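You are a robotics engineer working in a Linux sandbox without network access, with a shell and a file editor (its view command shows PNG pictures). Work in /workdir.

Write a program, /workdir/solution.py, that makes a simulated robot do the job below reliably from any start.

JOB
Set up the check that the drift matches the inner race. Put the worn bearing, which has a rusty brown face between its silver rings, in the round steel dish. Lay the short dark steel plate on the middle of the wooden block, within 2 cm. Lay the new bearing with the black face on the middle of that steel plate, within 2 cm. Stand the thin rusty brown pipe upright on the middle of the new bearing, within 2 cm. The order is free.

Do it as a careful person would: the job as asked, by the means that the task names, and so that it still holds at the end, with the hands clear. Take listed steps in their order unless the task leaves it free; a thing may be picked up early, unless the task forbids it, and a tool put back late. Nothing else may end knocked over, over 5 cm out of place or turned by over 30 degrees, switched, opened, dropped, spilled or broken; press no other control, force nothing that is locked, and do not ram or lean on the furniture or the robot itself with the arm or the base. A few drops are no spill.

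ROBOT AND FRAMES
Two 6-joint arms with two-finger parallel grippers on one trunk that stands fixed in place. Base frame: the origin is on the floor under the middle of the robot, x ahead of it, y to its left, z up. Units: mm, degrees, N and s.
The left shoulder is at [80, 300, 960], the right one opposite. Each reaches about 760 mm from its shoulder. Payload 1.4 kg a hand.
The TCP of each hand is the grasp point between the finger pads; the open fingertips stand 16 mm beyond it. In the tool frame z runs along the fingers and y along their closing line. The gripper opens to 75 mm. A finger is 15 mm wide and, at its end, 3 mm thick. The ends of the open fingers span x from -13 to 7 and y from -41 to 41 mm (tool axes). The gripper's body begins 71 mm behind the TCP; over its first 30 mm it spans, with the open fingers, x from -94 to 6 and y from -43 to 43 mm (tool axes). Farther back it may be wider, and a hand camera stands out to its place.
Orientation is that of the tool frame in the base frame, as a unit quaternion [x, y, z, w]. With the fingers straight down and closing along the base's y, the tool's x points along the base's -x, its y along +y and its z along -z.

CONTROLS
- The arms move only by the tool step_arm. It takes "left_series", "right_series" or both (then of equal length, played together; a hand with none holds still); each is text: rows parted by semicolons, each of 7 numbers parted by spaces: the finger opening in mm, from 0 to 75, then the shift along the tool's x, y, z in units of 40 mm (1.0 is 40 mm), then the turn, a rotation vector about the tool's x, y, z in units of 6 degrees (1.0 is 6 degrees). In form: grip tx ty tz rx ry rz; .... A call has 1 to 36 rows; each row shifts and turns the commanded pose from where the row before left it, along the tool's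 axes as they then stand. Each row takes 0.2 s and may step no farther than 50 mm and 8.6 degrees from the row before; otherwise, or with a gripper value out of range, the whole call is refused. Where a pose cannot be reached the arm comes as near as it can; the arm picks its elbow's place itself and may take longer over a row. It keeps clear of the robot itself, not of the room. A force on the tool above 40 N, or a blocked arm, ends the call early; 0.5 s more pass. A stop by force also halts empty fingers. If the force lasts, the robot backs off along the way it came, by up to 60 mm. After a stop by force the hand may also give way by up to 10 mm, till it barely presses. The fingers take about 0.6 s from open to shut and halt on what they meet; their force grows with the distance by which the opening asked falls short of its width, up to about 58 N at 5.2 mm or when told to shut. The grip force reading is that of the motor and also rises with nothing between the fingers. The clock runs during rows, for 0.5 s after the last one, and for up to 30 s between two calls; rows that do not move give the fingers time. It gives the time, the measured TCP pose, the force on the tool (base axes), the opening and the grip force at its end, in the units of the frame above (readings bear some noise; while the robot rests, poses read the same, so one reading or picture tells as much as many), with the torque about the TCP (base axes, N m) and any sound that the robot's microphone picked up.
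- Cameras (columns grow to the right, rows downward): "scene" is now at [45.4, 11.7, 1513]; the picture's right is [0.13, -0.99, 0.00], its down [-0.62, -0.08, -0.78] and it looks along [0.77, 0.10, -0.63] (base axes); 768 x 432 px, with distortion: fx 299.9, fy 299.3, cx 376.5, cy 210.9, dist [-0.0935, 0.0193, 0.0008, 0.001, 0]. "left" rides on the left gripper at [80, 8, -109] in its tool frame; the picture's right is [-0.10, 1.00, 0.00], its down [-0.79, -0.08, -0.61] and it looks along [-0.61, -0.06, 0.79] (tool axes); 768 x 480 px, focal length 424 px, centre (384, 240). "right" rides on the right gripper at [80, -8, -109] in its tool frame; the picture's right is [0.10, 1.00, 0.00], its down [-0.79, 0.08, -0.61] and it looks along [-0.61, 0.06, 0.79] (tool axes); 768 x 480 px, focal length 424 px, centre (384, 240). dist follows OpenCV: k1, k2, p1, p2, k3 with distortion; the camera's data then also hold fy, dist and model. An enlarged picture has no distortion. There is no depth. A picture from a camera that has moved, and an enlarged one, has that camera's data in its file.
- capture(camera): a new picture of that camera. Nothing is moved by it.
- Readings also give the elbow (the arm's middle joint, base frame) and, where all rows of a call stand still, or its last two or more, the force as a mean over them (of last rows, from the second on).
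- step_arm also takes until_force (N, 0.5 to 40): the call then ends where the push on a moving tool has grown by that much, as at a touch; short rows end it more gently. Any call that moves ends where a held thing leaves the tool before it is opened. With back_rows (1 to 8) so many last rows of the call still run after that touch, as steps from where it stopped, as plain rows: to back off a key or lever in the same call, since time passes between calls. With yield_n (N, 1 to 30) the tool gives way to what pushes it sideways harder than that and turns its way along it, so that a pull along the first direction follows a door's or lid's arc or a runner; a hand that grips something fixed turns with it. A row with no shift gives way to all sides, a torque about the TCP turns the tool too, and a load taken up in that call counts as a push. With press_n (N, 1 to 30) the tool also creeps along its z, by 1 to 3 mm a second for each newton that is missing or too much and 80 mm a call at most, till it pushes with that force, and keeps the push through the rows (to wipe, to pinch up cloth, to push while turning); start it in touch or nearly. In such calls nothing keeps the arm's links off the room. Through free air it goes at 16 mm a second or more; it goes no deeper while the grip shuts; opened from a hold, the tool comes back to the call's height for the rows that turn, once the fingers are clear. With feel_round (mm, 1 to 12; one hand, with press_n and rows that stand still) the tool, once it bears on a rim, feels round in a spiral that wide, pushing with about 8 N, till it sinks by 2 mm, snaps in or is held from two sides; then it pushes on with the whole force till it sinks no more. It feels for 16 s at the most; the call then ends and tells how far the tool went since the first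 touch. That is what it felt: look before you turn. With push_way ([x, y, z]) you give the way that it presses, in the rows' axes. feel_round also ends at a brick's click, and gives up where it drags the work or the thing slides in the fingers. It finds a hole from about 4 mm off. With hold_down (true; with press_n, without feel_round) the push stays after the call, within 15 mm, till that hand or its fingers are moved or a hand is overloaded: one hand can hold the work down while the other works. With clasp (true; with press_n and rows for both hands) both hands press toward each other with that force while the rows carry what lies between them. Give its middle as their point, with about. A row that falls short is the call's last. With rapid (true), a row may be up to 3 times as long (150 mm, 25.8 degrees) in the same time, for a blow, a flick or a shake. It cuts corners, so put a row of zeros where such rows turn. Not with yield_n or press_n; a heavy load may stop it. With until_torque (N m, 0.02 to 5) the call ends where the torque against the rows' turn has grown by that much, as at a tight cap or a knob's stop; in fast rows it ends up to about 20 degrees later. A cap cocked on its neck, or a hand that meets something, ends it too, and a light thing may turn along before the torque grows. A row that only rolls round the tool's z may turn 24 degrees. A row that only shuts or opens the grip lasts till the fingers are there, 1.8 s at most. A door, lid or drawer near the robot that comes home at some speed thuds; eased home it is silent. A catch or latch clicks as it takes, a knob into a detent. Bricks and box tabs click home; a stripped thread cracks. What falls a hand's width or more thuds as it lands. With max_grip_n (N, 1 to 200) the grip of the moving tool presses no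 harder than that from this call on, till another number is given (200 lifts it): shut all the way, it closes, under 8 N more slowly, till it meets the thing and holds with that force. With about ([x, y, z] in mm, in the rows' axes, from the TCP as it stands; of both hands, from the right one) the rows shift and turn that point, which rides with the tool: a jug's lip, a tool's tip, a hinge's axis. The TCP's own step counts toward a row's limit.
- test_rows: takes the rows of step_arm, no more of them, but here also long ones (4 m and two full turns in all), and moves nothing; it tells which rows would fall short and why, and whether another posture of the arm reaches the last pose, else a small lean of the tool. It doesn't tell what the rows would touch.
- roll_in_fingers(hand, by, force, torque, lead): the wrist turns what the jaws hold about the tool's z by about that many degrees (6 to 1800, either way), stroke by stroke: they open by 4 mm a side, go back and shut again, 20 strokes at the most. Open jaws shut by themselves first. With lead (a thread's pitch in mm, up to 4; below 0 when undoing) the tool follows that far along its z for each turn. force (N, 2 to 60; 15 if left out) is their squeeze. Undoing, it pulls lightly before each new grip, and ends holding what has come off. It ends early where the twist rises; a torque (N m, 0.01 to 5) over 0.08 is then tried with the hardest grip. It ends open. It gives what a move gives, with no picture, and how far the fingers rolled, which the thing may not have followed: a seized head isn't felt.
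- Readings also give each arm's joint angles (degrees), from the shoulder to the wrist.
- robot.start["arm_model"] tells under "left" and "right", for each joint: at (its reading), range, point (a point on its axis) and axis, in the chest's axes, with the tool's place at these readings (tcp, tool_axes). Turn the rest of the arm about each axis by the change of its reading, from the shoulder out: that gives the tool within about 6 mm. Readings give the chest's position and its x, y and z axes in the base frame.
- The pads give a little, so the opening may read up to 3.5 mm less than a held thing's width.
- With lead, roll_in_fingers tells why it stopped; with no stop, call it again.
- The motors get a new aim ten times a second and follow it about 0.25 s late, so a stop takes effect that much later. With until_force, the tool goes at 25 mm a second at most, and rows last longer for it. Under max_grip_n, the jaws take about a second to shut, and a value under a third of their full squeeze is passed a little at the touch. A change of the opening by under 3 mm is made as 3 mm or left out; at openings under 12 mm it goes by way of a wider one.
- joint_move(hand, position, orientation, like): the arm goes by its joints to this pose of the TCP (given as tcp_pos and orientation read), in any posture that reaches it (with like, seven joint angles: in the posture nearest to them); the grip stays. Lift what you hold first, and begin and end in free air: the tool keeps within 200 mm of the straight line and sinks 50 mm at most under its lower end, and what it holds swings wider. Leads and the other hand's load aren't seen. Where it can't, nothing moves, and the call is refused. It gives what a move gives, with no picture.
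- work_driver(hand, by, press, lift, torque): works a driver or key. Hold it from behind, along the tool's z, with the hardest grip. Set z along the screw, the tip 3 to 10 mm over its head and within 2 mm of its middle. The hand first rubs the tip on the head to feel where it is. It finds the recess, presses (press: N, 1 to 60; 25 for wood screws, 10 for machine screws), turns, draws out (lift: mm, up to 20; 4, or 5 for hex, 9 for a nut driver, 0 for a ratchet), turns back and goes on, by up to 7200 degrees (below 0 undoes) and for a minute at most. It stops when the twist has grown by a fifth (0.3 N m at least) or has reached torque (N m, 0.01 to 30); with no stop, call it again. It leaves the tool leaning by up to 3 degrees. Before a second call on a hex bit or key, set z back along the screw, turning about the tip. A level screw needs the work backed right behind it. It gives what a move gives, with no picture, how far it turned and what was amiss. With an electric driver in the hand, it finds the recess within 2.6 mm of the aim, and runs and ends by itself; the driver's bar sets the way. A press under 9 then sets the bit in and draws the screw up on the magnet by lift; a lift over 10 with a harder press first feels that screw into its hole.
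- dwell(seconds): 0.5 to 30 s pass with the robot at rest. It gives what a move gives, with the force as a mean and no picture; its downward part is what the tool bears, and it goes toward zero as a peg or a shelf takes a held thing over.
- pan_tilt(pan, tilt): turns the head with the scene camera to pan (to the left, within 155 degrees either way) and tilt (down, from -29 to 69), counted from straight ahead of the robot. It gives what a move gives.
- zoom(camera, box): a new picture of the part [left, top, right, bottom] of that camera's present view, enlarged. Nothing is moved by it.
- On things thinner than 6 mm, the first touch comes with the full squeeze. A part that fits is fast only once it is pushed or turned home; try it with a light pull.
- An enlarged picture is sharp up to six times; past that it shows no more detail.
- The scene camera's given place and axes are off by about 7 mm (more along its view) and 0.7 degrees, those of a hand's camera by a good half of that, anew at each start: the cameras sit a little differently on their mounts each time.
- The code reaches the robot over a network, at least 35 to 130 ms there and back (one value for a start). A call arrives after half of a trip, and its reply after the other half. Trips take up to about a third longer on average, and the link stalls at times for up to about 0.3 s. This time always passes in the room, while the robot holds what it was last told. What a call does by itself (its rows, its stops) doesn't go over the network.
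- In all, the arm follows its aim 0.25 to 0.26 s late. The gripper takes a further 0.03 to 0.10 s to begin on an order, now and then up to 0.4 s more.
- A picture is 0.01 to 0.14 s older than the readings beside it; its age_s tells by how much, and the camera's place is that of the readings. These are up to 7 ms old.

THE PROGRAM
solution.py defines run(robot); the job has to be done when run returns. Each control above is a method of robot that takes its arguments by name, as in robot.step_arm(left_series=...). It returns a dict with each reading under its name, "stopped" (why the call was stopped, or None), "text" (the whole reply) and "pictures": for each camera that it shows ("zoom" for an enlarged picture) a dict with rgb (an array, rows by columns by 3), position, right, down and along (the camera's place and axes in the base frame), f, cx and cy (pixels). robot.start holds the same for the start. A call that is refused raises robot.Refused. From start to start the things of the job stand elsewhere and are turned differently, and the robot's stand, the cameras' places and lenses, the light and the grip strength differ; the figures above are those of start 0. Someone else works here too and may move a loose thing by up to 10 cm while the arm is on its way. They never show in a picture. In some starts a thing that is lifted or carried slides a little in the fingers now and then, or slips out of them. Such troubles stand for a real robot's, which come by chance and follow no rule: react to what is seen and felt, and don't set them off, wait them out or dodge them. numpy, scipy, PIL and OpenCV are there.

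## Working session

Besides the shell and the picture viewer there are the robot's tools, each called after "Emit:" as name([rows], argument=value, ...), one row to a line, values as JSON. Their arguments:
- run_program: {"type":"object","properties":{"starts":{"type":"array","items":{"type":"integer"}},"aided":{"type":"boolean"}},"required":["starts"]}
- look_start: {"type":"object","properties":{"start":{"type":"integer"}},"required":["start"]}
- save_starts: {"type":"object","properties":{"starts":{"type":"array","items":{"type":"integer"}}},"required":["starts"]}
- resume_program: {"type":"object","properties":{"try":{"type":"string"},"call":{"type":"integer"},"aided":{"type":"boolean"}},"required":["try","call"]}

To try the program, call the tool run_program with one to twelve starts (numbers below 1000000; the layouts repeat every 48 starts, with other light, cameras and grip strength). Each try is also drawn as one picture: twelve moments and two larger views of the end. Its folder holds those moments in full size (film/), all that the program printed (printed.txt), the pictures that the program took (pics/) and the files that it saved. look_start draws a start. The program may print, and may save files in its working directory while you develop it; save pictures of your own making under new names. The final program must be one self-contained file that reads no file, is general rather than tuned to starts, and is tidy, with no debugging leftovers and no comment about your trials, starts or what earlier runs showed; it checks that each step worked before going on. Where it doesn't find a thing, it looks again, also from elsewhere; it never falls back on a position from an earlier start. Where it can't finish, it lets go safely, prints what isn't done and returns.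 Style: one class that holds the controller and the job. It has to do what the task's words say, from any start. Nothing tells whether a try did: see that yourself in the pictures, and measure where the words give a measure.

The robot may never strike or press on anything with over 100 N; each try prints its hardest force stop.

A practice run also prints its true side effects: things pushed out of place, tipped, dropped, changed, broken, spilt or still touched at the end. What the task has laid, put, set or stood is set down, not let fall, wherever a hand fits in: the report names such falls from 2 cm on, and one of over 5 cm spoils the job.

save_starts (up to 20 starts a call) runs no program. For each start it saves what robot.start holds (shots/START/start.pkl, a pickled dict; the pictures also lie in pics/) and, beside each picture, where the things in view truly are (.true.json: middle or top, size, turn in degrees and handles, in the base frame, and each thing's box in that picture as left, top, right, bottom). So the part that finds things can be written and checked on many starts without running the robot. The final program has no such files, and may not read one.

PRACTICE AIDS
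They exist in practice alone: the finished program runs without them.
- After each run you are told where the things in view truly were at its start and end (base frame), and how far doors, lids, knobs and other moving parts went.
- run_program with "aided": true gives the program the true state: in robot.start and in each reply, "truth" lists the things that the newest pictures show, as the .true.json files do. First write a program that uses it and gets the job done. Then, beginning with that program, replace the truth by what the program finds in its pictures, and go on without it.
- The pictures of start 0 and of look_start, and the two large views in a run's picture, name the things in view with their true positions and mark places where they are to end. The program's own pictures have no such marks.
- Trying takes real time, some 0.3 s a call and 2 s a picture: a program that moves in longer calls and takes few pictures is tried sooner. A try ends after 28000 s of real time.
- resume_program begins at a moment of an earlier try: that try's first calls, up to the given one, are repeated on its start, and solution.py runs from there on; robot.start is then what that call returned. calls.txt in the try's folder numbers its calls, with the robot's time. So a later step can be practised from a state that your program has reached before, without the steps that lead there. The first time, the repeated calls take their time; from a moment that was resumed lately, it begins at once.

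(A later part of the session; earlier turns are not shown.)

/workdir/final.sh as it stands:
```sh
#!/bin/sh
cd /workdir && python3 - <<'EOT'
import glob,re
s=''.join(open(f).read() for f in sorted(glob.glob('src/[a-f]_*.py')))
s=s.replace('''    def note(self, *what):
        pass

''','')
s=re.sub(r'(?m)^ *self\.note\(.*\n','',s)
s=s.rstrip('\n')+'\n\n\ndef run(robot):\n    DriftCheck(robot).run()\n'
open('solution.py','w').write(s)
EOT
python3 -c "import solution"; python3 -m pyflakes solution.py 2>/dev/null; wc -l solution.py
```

```bash
cd /workdir && cat src/e_plan.py
```

```text
    # ---------------------------------------------------------------- planning

    def room(self, arm, poses, opening, leave_out=(), bench=False):
        """The least distance from the hand, and what it holds, to the mapped things.

        The fingers and their load may touch the things in leave_out, and the bench unless it is
        asked for; the rest of the hand may touch nothing."""
        fingers, rest = self.hand_points(opening)
        if arm.held:
            fingers = np.vstack([fingers, self.apply(arm.hold, self.hull(arm.held))])
        fingers, rest = self.apply(poses, fingers), self.apply(poses, rest)
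        gaps = [rest[..., 2] - BENCH] + ([fingers[..., 2] - BENCH] if bench else [])
        for name in self.things:
            gaps.append(self.distance(name, rest))
            if name not in leave_out:
                gaps.append(self.distance(name, fingers))
        return np.min([gap.min(-1) for gap in gaps], 0)

    def rate(self, arm, poses, opening, leave_out, margin=2.5):
        """Joints for tool poses that are come down to from above, and a cost (inf: no way)."""
        joints, spare = self.inverse(arm, poses)
        cost = np.full(len(poses), np.inf)
        ok = spare > 2 * margin
        if ok.any():
            room = np.min([self.room(arm, self.true_pose(arm, joints[ok] - lift * SHOULDER),
                                     opening, leave_out) for lift in (0, 2)], 0)
            cost[ok] = np.where(room < margin - 3, np.inf,
                                np.maximum(0, 18 - room) ** 2 / 15
                                + np.maximum(0, 22 - spare[ok]) ** 2 / 40
                                + np.abs(joints[ok, 4] - 90) / 30 + np.abs(joints[ok, 5]) / 60)
        return joints, cost

    @staticmethod
    def opening_for(name):
        return 2 * (HALF[name][1] + (13 if name == "pipe" else PLAY))

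    def holds(self, name):
        """The ways to hold a thing, as its poses in the tool's axes, and a cost for each.

        In each, the fingertips reach down to what the thing lies on."""
        if name == "pipe":
            heading, lean, along = np.hstack([self.grid((0, 180), range(-30, 46, 15), [0]),
                                              self.grid([0], range(-40, -19, 5), [-32]),
                                              self.grid([180], (20, 30, 40), [-32])])
        elif name == "plate":
            heading, lean, along = self.grid((0, 180), range(12, 52, 3), (-14, 0, 14))
        else:
            heading, lean, along = self.grid([0], range(15, 52, 3), [0])
        thing = self.resting(name, 0.0, 0.0, 0.0, floor=0)
        axes = self.tool_axes(heading, lean)
        tools = self.pose(axes, np.outer(along, (1, 0, 0)) - axes @ PINCH)
        tools[:, 2, 3] -= self.apply(tools, TIPS)[..., 2].min(1)
        cost = np.abs(along) / (12 if name == "pipe" else 4) + np.abs(lean) / 25
        return np.linalg.inv(tools) @ thing, cost

    def alike(self, name, pose):
        """Poses that do as well as this one, or nearly, for the fingers; and a cost for each."""
        if name == "pipe" and pose[2, 2] < 0.5:
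            skew, spin = self.grid((-24, -12, 0, 12, 24), (-12, -6, 0, 6, 12))
            axes = self.turn("Z", skew) @ pose[:3, :3] @ self.turn("Z", spin)
            places = pose[:3, 3] + np.outer(np.abs(spin), (0, 0, 0.4))  # room for the lower finger
            return self.pose(axes, places), np.abs(skew) / 1.5 + spin ** 2 / 50
        if name == "plate":
            yaw, aside = self.grid((-8, 0, 8), (-3, 0, 3))
            return (pose @ self.pose(self.turn("Z", yaw), np.outer(aside, (0, 1, 0))),
                    np.abs(yaw) / 2 + np.abs(aside))
        yaw = np.arange(0, 360, 10)
        return pose @ self.pose(self.turn("Z", yaw)), np.zeros(len(yaw))

    def grasps(self, name, holds):
        """The poses by which a mapped thing may be taken, and their cost with each hold."""
        poses, extra = self.alike(name, self.things[name])
        extra = extra[:, None] + np.zeros(len(holds))
        if name == "pipe" and poses[0, 2, 2] < 0.5:
            # Fingers that stand askew turn the pipe as they close; that works at its middle.
            pinches = (poses[:, None] @ np.linalg.inv(holds) @ (*PINCH, 1))[..., :3]
            aside = (pinches - self.place(name)) @ self.things[name][:3, 1]
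            extra[np.abs(aside) > 4] = np.inf
        return poses, extra

    def goals(self, arm, name, beyond=0):
        """The poses at which a thing may be set down for the job, and a cost for each.

        For more reach it may come a little toward the arm, and meet its place edge first.
        A plan puts them farther away, by beyond, to keep some reach in hand."""
        support = self.things[GOAL[name]]
        toward = arm.points[0] - support[:3, 3]
        if name == "new":
            toward = support[:3, 0] * (support[:3, 0] @ toward)
        toward = toward * (1, 1, 0) / np.hypot(*toward[:2])
        most_shift, most_tilt = LEEWAY[name]
        shift, tilt, yaw = self.grid((0, 0.5, 1), (-1, -0.5, 0, 0.5, 1), range(0, 360, 10))
        x, y, _ = (support[:3, 3] + np.outer(shift * most_shift, toward)).T
        poses = self.resting(name, x, y, yaw, upright=True)
        poses[:, :3, 3] -= beyond * toward
        poses[:, 2, 3] += HALF[name][0] * np.radians(np.abs(tilt) * most_tilt)
        cost = 10 * shift ** 2 + 6 * np.abs(tilt)
        return poses @ self.pose(self.turn("Y", tilt * most_tilt)), cost

    def reach(self, arm, name, choices, holds, leave_out, margin=2.5):
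        """Tool poses, joints and costs for each choice of a thing's pose and each hold."""
        poses, extra = choices
        tools = (poses[:, None] @ np.linalg.inv(holds)).reshape(-1, 4, 4)
        joints, cost = self.rate(arm, tools, self.opening_for(name), leave_out, margin)
        return tools, joints, cost.reshape(len(poses), -1) + extra.reshape(len(poses), -1)

    def goal_costs(self, arm, name, holds):
        """The cost of setting a thing down in its place with each hold."""
        def costs(holds, beyond=0):
            return self.reach(arm, name, self.goals(arm, name, beyond), holds,
                              self.may_touch(name, GOAL[name]))[2].min(0)

        if name != "pipe":
            return costs(holds)
        # The hand's camera has to look down on the pipe's foot, and the arm needs reach in hand.
        foot = self.apply(np.linalg.inv(arm.mount) @ holds, -np.diag(HALF[name])[2:])[:, 0]
        slope = np.degrees(np.arcsin(-holds[:, 2, 2]))
        fit = (holds[:, 0, 2] < 0) & (foot[:, 1] / foot[:, 2] > -0.48) & (slope > 15)
        cost = np.where(fit, np.maximum(0, 30 - slope), np.inf)
        cost[fit] += np.minimum(costs(holds[fit], 18), costs(holds[fit]) + 50)
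        return cost

    def is_free(self, name, poses, gap, rim=25):
        """Whether a thing at these poses is gap from the others, and rim from the bench's edge."""
        points = np.concatenate([self.apply(poses, self.hull(name)), poses[:, None, :3, 3]], 1)
        free = points[..., 0].min(1) > self.edge + rim
        for other in self.things.keys() - {name}:
            free &= self.distance(other, points).min(1) > gap
            free &= np.linalg.norm(poses[:, :2, 3] - self.place(other)[:2], axis=1) > HALF[other][1]
        return free

    def free_spots(self, name):
        """Resting poses on the free parts of the bench; the pipe's end may jut over its edge."""
        yaws = {"pipe": range(0, 360, 10), "plate": range(0, 180, 20)}.get(name, [0])
        x, y, yaw = self.grid(self.edge + np.array([45, 70, 95, 120]), range(-400, 401, 50), yaws)
        spots = self.resting(name, x, y, yaw, floor=BENCH)
        return spots[self.is_free(name, spots, 40, -25 if name == "pipe" else 25)]

    def at_spots(self, name, spots):
        """The poses that put a thing just as it lies at each of these spots, at no cost."""
        poses = np.concatenate([poses[extra == 0] for poses, extra in
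                                (self.alike(name, spot) for spot in spots)])
        return poses, np.zeros(len(poses))

    def spot_costs(self, name, spots, holds):
        """The cost of having a thing at each spot, by arm, spot and hold."""
        choices = self.at_spots(name, spots)
        costs = [self.reach(arm, name, choices, holds, (name,))[2] for arm in self.arms]
        return np.reshape(costs, (len(self.arms), len(spots), -1, len(holds))).min(2)

    def plan(self, name, ready):
        """A thing's next move: its cost, the arm, each hold's cost, and a spot (None: its goal).

        Where no one hold serves both ends, the thing goes by way of free spots, for new holds.
        A thing whose place isn't ready only goes to a free spot."""
        holds, effort = self.holds(name)
        effort = effort + self.random.uniform(0, 3 * self.mishaps[name], len(holds))
        takes = [self.reach(arm, name, self.grasps(name, holds), holds, self.under(name))[1:]
                 for arm in self.arms]
        take = effort + [cost.min(0) for _, cost in takes]
        elbow = max(joints[cost.ravel() < 40, 2].max(initial=0) for joints, cost in takes)
        give, spot = np.full(take.shape, np.inf), None
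        if ready:
            give = np.array([self.goal_costs(arm, name, holds) for arm in self.arms])
        if (take + give).min() > 30 and np.isfinite(take).any():
            spots = self.free_spots(name)
            there = self.spot_costs(name, spots, holds)
            onward = give if ready else np.zeros(take.shape)
            for _ in range(3):
                from_spot = REGRASP + (there + (onward + effort)[:, None]).min((0, 2))
                onward = np.minimum(onward, (there + from_spot[:, None]).min(1))
            from_spot += np.linalg.norm(spots[:, :3, 3] - self.place(name), axis=1) / 40
            total = (take[:, None] + there + from_spot[:, None]).min((0, 2))
            best = np.argmin(total)
            if total[best] < (take + give).min():
                give, spot = there[:, best] + from_spot[best], spots[best]
        hand, cost = np.argmin((take + give).min(1)), (take + give).min()
        barely_reached = name in BEARINGS and elbow < STRAIGHT_ELBOW + 14
        stuck = barely_reached or (take.min() > 40 and np.isinf(cost))
        return SimpleNamespace(name=name, cost=cost, arm=self.arms[hand], spot=spot, stuck=stuck,
                               onward=effort + give[hand])

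    def cheapest(self, arm, name, options, inertia=0.02):
        """The tool's pose, the joints and the number of the best option; raise if none will do.

        Each degree that a joint has to turn for it costs inertia."""
        tools, joints, cost = options
        cost = cost.ravel() + inertia * np.abs(joints - self.joints(arm)).sum(1)
        best = np.argmin(cost)
        if np.isinf(cost[best]):
            arm.onto = None
            raise RuntimeError(f"the {arm.hand} hand has no way to go on with the {name}")
        return tools[best], joints[best], best

    def choose(self, arm, choices, leave_out):
        """The tool's pose and the joints for the best of these poses of the held thing."""
        options = self.reach(arm, arm.held, choices, arm.hold[None], leave_out, margin=0.5)
        return self.cheapest(arm, arm.held, options)[:2]

    def rolls(self, name, shift):
        """Whether a thing rolls when it is drawn that way."""
        return name == "pipe" and abs(self.things[name][:3, 2] @ shift) < np.linalg.norm(shift) / 2

    def drags(self, arm, name, shift, margin=2.5):
        """Tool poses, joints and costs with the shut fingertips on a thing, to draw it by shift.

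        Rolled, the hand reaches farther, but its tips' corner hooks less into a bearing's bore.
        What rolls is hooked from behind instead, with the fingers as steep as they can be."""
        points = self.apply(self.things[name], self.hull(name))
        touch = points[points[:, 2] > points[:, 2].max() - 3].mean(0)
        swing, lean, roll = self.grid(range(-30, 31, 10), range(20, 71, 3), range(-75, 76, 15))
        effort = np.abs(roll / 30) ** 3
        if self.rolls(name, shift):
            touch = self.foot(name) - 30 * shift / np.linalg.norm(shift) + (0, 0, 2)
            effort += lean
        axes = self.tool_axes(self.heading(touch - arm.points[0]) + swing, lean, roll)
        tips = axes @ TIPS.T
        tools = self.pose(axes, touch - tips[np.arange(len(tips)), :, tips[:, 2].argmin(1)])
        joints, first = self.rate(arm, tools, 0, (name,), margin)
        best = np.argsort(first + effort)[:200]
        last = self.rate(arm, self.pose(place=shift) @ tools[best], 0, (name,), margin)[1]
        return tools[best], joints[best], (first + effort)[best] + last

    def plan_drag(self, name):
        """A way to draw a thing to where it can be taken, or nearer: its cost, the arm, the shift.

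        A tumbled thing is drawn by its upper edge, the way that lays it flat."""
        pose = self.things[name]
        way, length = self.grid(range(0, 360, 90 if name == "pipe" else 20), (25, 45, 60, 80, 110))
        ways = self.turn("Z", way + self.heading(pose[:3, 2]))[:, :, 0]
        flat, shifts = self.at_rest(name, pose), ways * length[:, None]
        flat[2, 3] = self.resting(name, 0, 0, 0, floor=BENCH)[2, 3]
        spots, halfway = (self.pose(place=part * shifts) @ flat for part in (1, 0.5))
        if self.is_tumbled(name, pose):
            downhill = np.cos(np.radians(way)) * np.sign(pose[2, 2])
            free = (np.abs(downhill) if abs(pose[2, 2]) < 0.25 else downhill) > 0.8
            free &= self.is_free(name, spots, 0, 28 - HALF[name][0])
        else:
            free = self.is_free(name, spots, 10) & self.is_free(name, halfway, 0)
        far = [np.linalg.norm(spots[:, :3, 3] - arm.points[0], axis=1) for arm in self.arms]
        after = self.spot_costs(name, spots, self.holds(name)[0]).min((0, 2))
        cost = np.minimum(after, np.min(far, 0)) + length / 8
        cost += self.random.uniform(0, 2 * self.moves[name], len(cost))
        drags = [SimpleNamespace(name=name, arm=arm, shift=shifts[i],
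                                 cost=cost[i] + self.drags(arm, name, shifts[i])[2].min())
                 for i in sorted(np.flatnonzero(free), key=cost.item)[:25] for arm in self.arms]
        return min(drags, key=lambda drag: drag.cost, default=SimpleNamespace(cost=np.inf))

    @staticmethod
    def may_touch(name, onto):
        """What the fingers may come close to as they set a thing down."""
        return (name,) if onto in (None, "dish") else (name, onto)

    def foot(self, name):
        """The point straight under a thing's middle, on what it lies on."""
        points = self.apply(self.things[name], self.hull(name))
        return np.r_[self.place(name)[:2], points[:, 2].min()]

    def under(self, name):
        """A thing, and the things that it lies on."""
        below = self.foot(name) - (0, 0, 2)
        return (name, *(other for other in self.things if self.distance(other, below) < 0))

    def load(self, name):
        """The things that lie on a thing."""
        return {other for other in self.things if name in self.under(other)[1:]}

    def view_joints(self, arm, joints, back, up, pitch=0):
        """Joints that draw the hand back, raise it and pitch it, for its camera to look."""
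        tool = self.true_pose(arm, joints) @ self.pose(self.turn("Y", pitch))
        behind = tool[:3, 0] * 0.6 - tool[:3, 2] * 0.8
        behind[2] = 0
        tool[:3, 3] += back * behind / np.linalg.norm(behind)
        for height in (up, up / 2, 0):
            higher, spare = self.inverse(arm, self.pose(place=(0, 0, height)) @ tool[None])
            if spare[0] > 3:
                joints = higher[0]
                break
        return self.raised(arm, joints, up - height)
```

View /workdir/v/m.png

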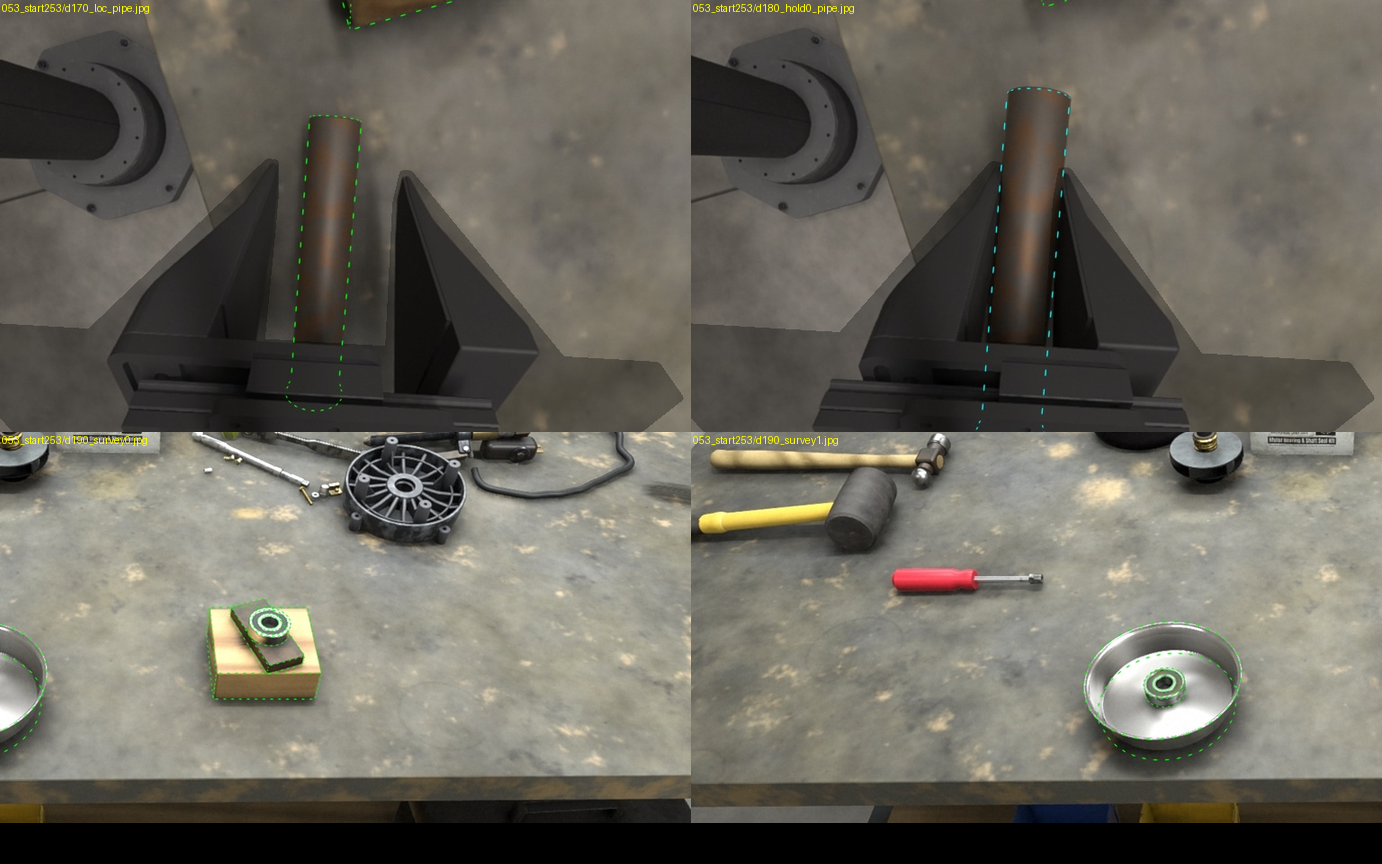

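```bash
cd /workdir && cat runs/053_start253/printed.txt; ls runs/053_start253/pics | sed -n 40,90p | tr '\n' ' '; sed -n 170,190p runs/053_start253/calls.txt; cat rs.sh ex.sh v/head.py; cat src/z_dev.py
```

```text
Looking again: the worn isn't seen where it was.
Looking again: the right arm was stopped: stopped in row 30 (right hand): the held thing left the tool; the commanded pose is now the measured one.
Looking again: the pipe isn't seen where it was.
Not done: the pipe isn't seen in its place on the new.
042_zoom.png 043_zoom.json 043_zoom.png 045_zoom.json 045_zoom.png 048_right.json 048_right.png 052_right.json 052_right.png 065_right.json 065_right.png 067_right.json 067_right.png 072_right.json 072_right.png 083_zoom.json 083_zoom.png 084_zoom.json 084_zoom.png 085_zoom.json 085_zoom.png 086_zoom.json 086_zoom.png 089_right.json 089_right.png 093_right.json 093_right.png 106_right.json 106_right.png 108_right.json 108_right.png 113_right.json 113_right.png 120_zoom.json 120_zoom.png 121_zoom.json 121_zoom.png 122_zoom.json 122_zoom.png 123_zoom.json 123_zoom.png 126_left.json 126_left.png 129_left.json 129_left.png 142_left.json 142_left.png 144_left.json 144_left.png 158_zoom.json 158_zoom.png 170 334.3 s capture
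171 336.0 s step_arm
172 337.0 s step_arm
173 338.8 s step_arm
174 339.9 s step_arm
175 341.3 s step_arm
176 342.7 s step_arm
177 344.4 s step_arm
178 346.2 s step_arm
179 347.9 s step_arm
180 348.0 s capture
181 355.0 s step_arm
182 356.2 s step_arm
183 358.4 s step_arm
184 362.9 s step_arm
185 363.0 s zoom
186 363.1 s zoom
187 367.5 s zoom
188 367.7 s zoom
189 397.8 s zoom
190 397.9 s zoom
#!/bin/sh
# rs.sh "python lines run on J before J.run()" : build a resume version
cd /workdir && (cat src/[a-f]_*.py; sed -e '/^def run(robot):/,$d' src/z_dev.py; grep '^MODEL' src/x_base.py; cat <<EOT
def run(robot):
    import builtins
    st=dict(robot.start); st['arm_model']=MODEL
    st['pictures']={h:robot.capture(camera=h)['pictures'][h] for h in HANDS}
    class R:
        start=st; Refused=robot.Refused
        def __getattr__(s,k): return getattr(robot,k)
    J=Dev(R())
    global print
    print=lambda *a,**k: builtins.print(*a,**k) if k else (builtins.print(*a),J.log('PRINT',*a))
    $1
    try: J.run()
    except Exception: J.log(traceback.format_exc()); builtins.print(traceback.format_exc()[-600:])
EOT
) > solution.py && python3 -c "import solution"
#!/bin/sh
# ex.sh file : resume build that runs go(J) from file
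cd /workdir && sh rs.sh "J.moves['pipe']=2; J.run=lambda: go(J)" && cat $1 >> solution.py && python3 -c "import solution"

def go(J):
    L,R=J.arms
    if J.gap(L)<40: L,R=R,L
    def T(tag):
        r=J.robot.zoom(camera=L.hand,box=SIDE_BOX)
        t=J.robot.truth
        print(tag,*t['pipe'][1:],'new',t['new'][1],'gap',J.gap(R),'tcp',J.now[R.hand+'_tcp_pos'],'q',J.joints(R),'F',J.now[R.hand+'_contact_force'],J.now[R.hand+'_finger_force'])
    R.opening=0.0
    T('start')


import pickle, time, traceback
np.set_printoptions(precision=1, suppress=True, linewidth=200)
TN={'worn bearing':'worn','new bearing':'new','short press plate':'plate','hardwood block':'block','steel drift pipe':'pipe','steel parts dish':'dish'}
def draw(J,im,view,name,P,col=(0,255,0)):
    eye=-P[:3,3]@P[:3,:3]
    if name in ROUND:
        sp=J.turn('Z',J.heading(eye)); P=P@J.pose(sp); eye=eye@sp
    pl,w,*ns=J.outline(name); f=np.maximum(*[eye@n.T-(pl*n).sum(1) for n in ns])>0
    for a,b in zip(J.pixels(view,J.apply(P,pl-.15*w))[f],J.pixels(view,J.apply(P,pl+.15*w))[f]):
        if np.abs(a).max()<3000 and np.abs(b).max()<3000: cv2.line(im,tuple(np.int32(a*16)),tuple(np.int32(b*16)),col,1,cv2.LINE_AA,4)
class Spy:
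    def __init__(s,robot): s.r=robot; s.start=robot.start; s.Refused=robot.Refused; s.n=0; s.truth={}
    def __getattr__(s,k):
        def f(**kw):
            s.n+=1; r=getattr(s.r,k)(**kw)
            for a in r.get('truth') or []:
                if a['name'] in TN and 'centre' in a: s.truth[TN[a['name']]]=(s.n,np.array(a['centre']),a['yaw'],a['tilt'])
            return r
        return f
class Dev(DriftCheck):
    def __init__(s,robot):
        s.f=open('log.txt','w'); s.k=0; s.recs=[]; super().__init__(Spy(robot))
    def log(s,*a): print('%3d %5.1f'%(s.robot.n,s.now['clock']),*a,file=s.f,flush=True)
    def tr(s,n):
        t=s.robot.truth.get(n)
        return '' if t is None or s.robot.n-t[0]>1 else 'TRUE %s y%.0f t%.1f'%t[1:]
    def save(s,view,tag,extra=(),skip=None):
        im=(view.rgb*(.7+.3*view.seen[...,None])).astype(np.uint8)
        for n,P in s.things.items():
            if n!=skip: draw(s,im,view,n,np.linalg.inv(view.pose)@P)
        for n,P in extra: draw(s,im,view,n,P,(0,255,255))
        s.k+=1; cv2.imwrite('d%03d_%s.jpg'%(s.robot.n,tag),im[:,:,::-1])
    def note(s,what,*a):
        rv=lambda R: Rotation.from_matrix(R).as_rotvec(degrees=True)
        if what=='found': s.fm=getattr(s,'fm',{}); s.fm[a[0]]=a[1]
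        elif what=='survey':
            s.log('survey edge',s.edge,' '.join('%s %.2f %s'%(n,s.fm.get(n,0),s.place(n).round().astype(int) if n in s.things else 'MISSING') for n in NAMES))
            for i,v in enumerate(a[0]): s.save(v,'survey%d'%i)
        elif what=='located':
            arm,view,t,c=a; s.log('  located',t,'%.2f'%c,'tw',rv(arm.twist),'sh',arm.shift,'q',s.joints(arm).round().astype(int))
            s.save(view,'loc_'+t,[(arm.held,np.linalg.inv(view.mount)@arm.hold)] if arm.held else (),arm.held)
        elif what=='hold':
            arm,views,st,c,pv=a; H=s.nudged(arm.hold,st,pv); s.log('  hold' if len(views)<2 else '  SIDE',arm.held,'%.2f'%c,'step',st,'at',H[:3,3],'gap',s.now[arm.hand+'_finger_gap'],s.tr(arm.held))
            for i,view in enumerate(views): s.save(view,'hold%d_'%i+arm.held,[(arm.held,np.linalg.inv(view.pose)@s.true_pose(arm)@H)],arm.held)
            if len(views)>1: pickle.dump(dict(views=[dict(rgb=v.rgb.astype(np.uint8),seen=v.seen.astype(np.uint8),pose=v.pose,f=v.f,centre=v.centre) for v in views],tool=s.true_pose(arm),hold=arm.hold,things=s.things,truth=s.robot.truth),open('side%03d.pkl'%s.robot.n,'wb'))
        elif what in('closing','hover'):
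            arm,tool=a; P=s.true_pose(arm); s.log(' ',what,'err',(P-tool)[:3,3],rv(P[:3,:3]@tool[:3,:3].T),'F',s.now[arm.hand+'_contact_force'],'q',s.joints(arm).round().astype(int))
        elif what=='touch':
            arm=a[0]; P=s.true_pose(arm)@(arm.hold if arm.held else np.eye(4)); s.log('  touch asked %.0f gone %.1f above %.1f'%(a[1],a[2],s.true_pose(arm)[2,3]-a[3]),'thing',P[:3,3],'z',P[:2,2]*57.3,'Fz',s.now[arm.hand+'_contact_force'][2])
        elif what=='released':
            arm=a[0]; P=s.true_pose(arm)@arm.hold; s.log(' ',what,'thing',P[:3,3],'z',P[:3,2]*57.3,'F',s.now[arm.hand+'_contact_force'])
        elif what=='stands':
            arm,foot,ax,A=a; T=s.robot.truth; s.log('  stands foot',foot,'tilt',ax[:2]*57.3,'mid',(foot+67.5*ax)[:2],'q',s.joints(arm).round().astype(int),*(('TRUE mid',((T['pipe'][1]-T['new'][1])@A)[:2],'t',T['pipe'][3]) if 'pipe' in T and 'new' in T else ()))
        elif what=='move':
            m=a[0]; s.log('MOVE',m.name,m.arm.hand,'%.0f'%m.cost,('DRAG',m.shift) if hasattr(m,'shift') else 'goal' if m.spot is None else ('via',m.spot[:2,3],s.heading(m.spot[:3,2 if m.name=='pipe' else 0]).round()))
        elif what=='settle':
            if sum(a[0][1:])>22: s.log('  settle',np.array(a[0]))
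        elif what=='tumbled':
            if a[1]>.35: s.log('  tumbled',a[0],'%.2f'%a[1],a[2],a[3]*57)
        else: s.log(what,*a)
def run(robot):
    J=Dev(robot); t=time.time()
    import builtins
    global print
    print=lambda *a,**k: builtins.print(*a,**k) if k else (builtins.print(*a),J.log('PRINT',*a))
    try: J.run()
    except Exception: J.log(traceback.format_exc()); builtins.print(traceback.format_exc()[-600:])
    J.log('end real %.0f'%(time.time()-t))
```

```bash
cd /workdir && cp -r src src_v8 && sh final.sh && awk 'length>100' solution.py; grep -n "note\|open(" solution.py; cp solution.py cand_c.py; tail -20 solution.py
```

```text
1485 solution.py
206:        """Take note that the tool truly stands at this pose of the map."""
        return True

    def wind_up(self):
        """Empty the hands, take them out of the way and look at the result."""
        for arm in self.arms:
            if arm.held:
                self.set_down(arm)
        self.survey()

    def run(self):
        """Do the job, one checked move after another."""
        self.attempt(self.recover)
        if all(self.attempt(self.next_move) for _ in range(MOST_MOVES * len(GOAL))):
            all(self.attempt(self.wind_up) for _ in range(3))
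        for name in self.undone():
            print(f"Not done: the {name} isn't seen in its place on the {GOAL[name]}.")


def run(robot):
    DriftCheck(robot).run()
```

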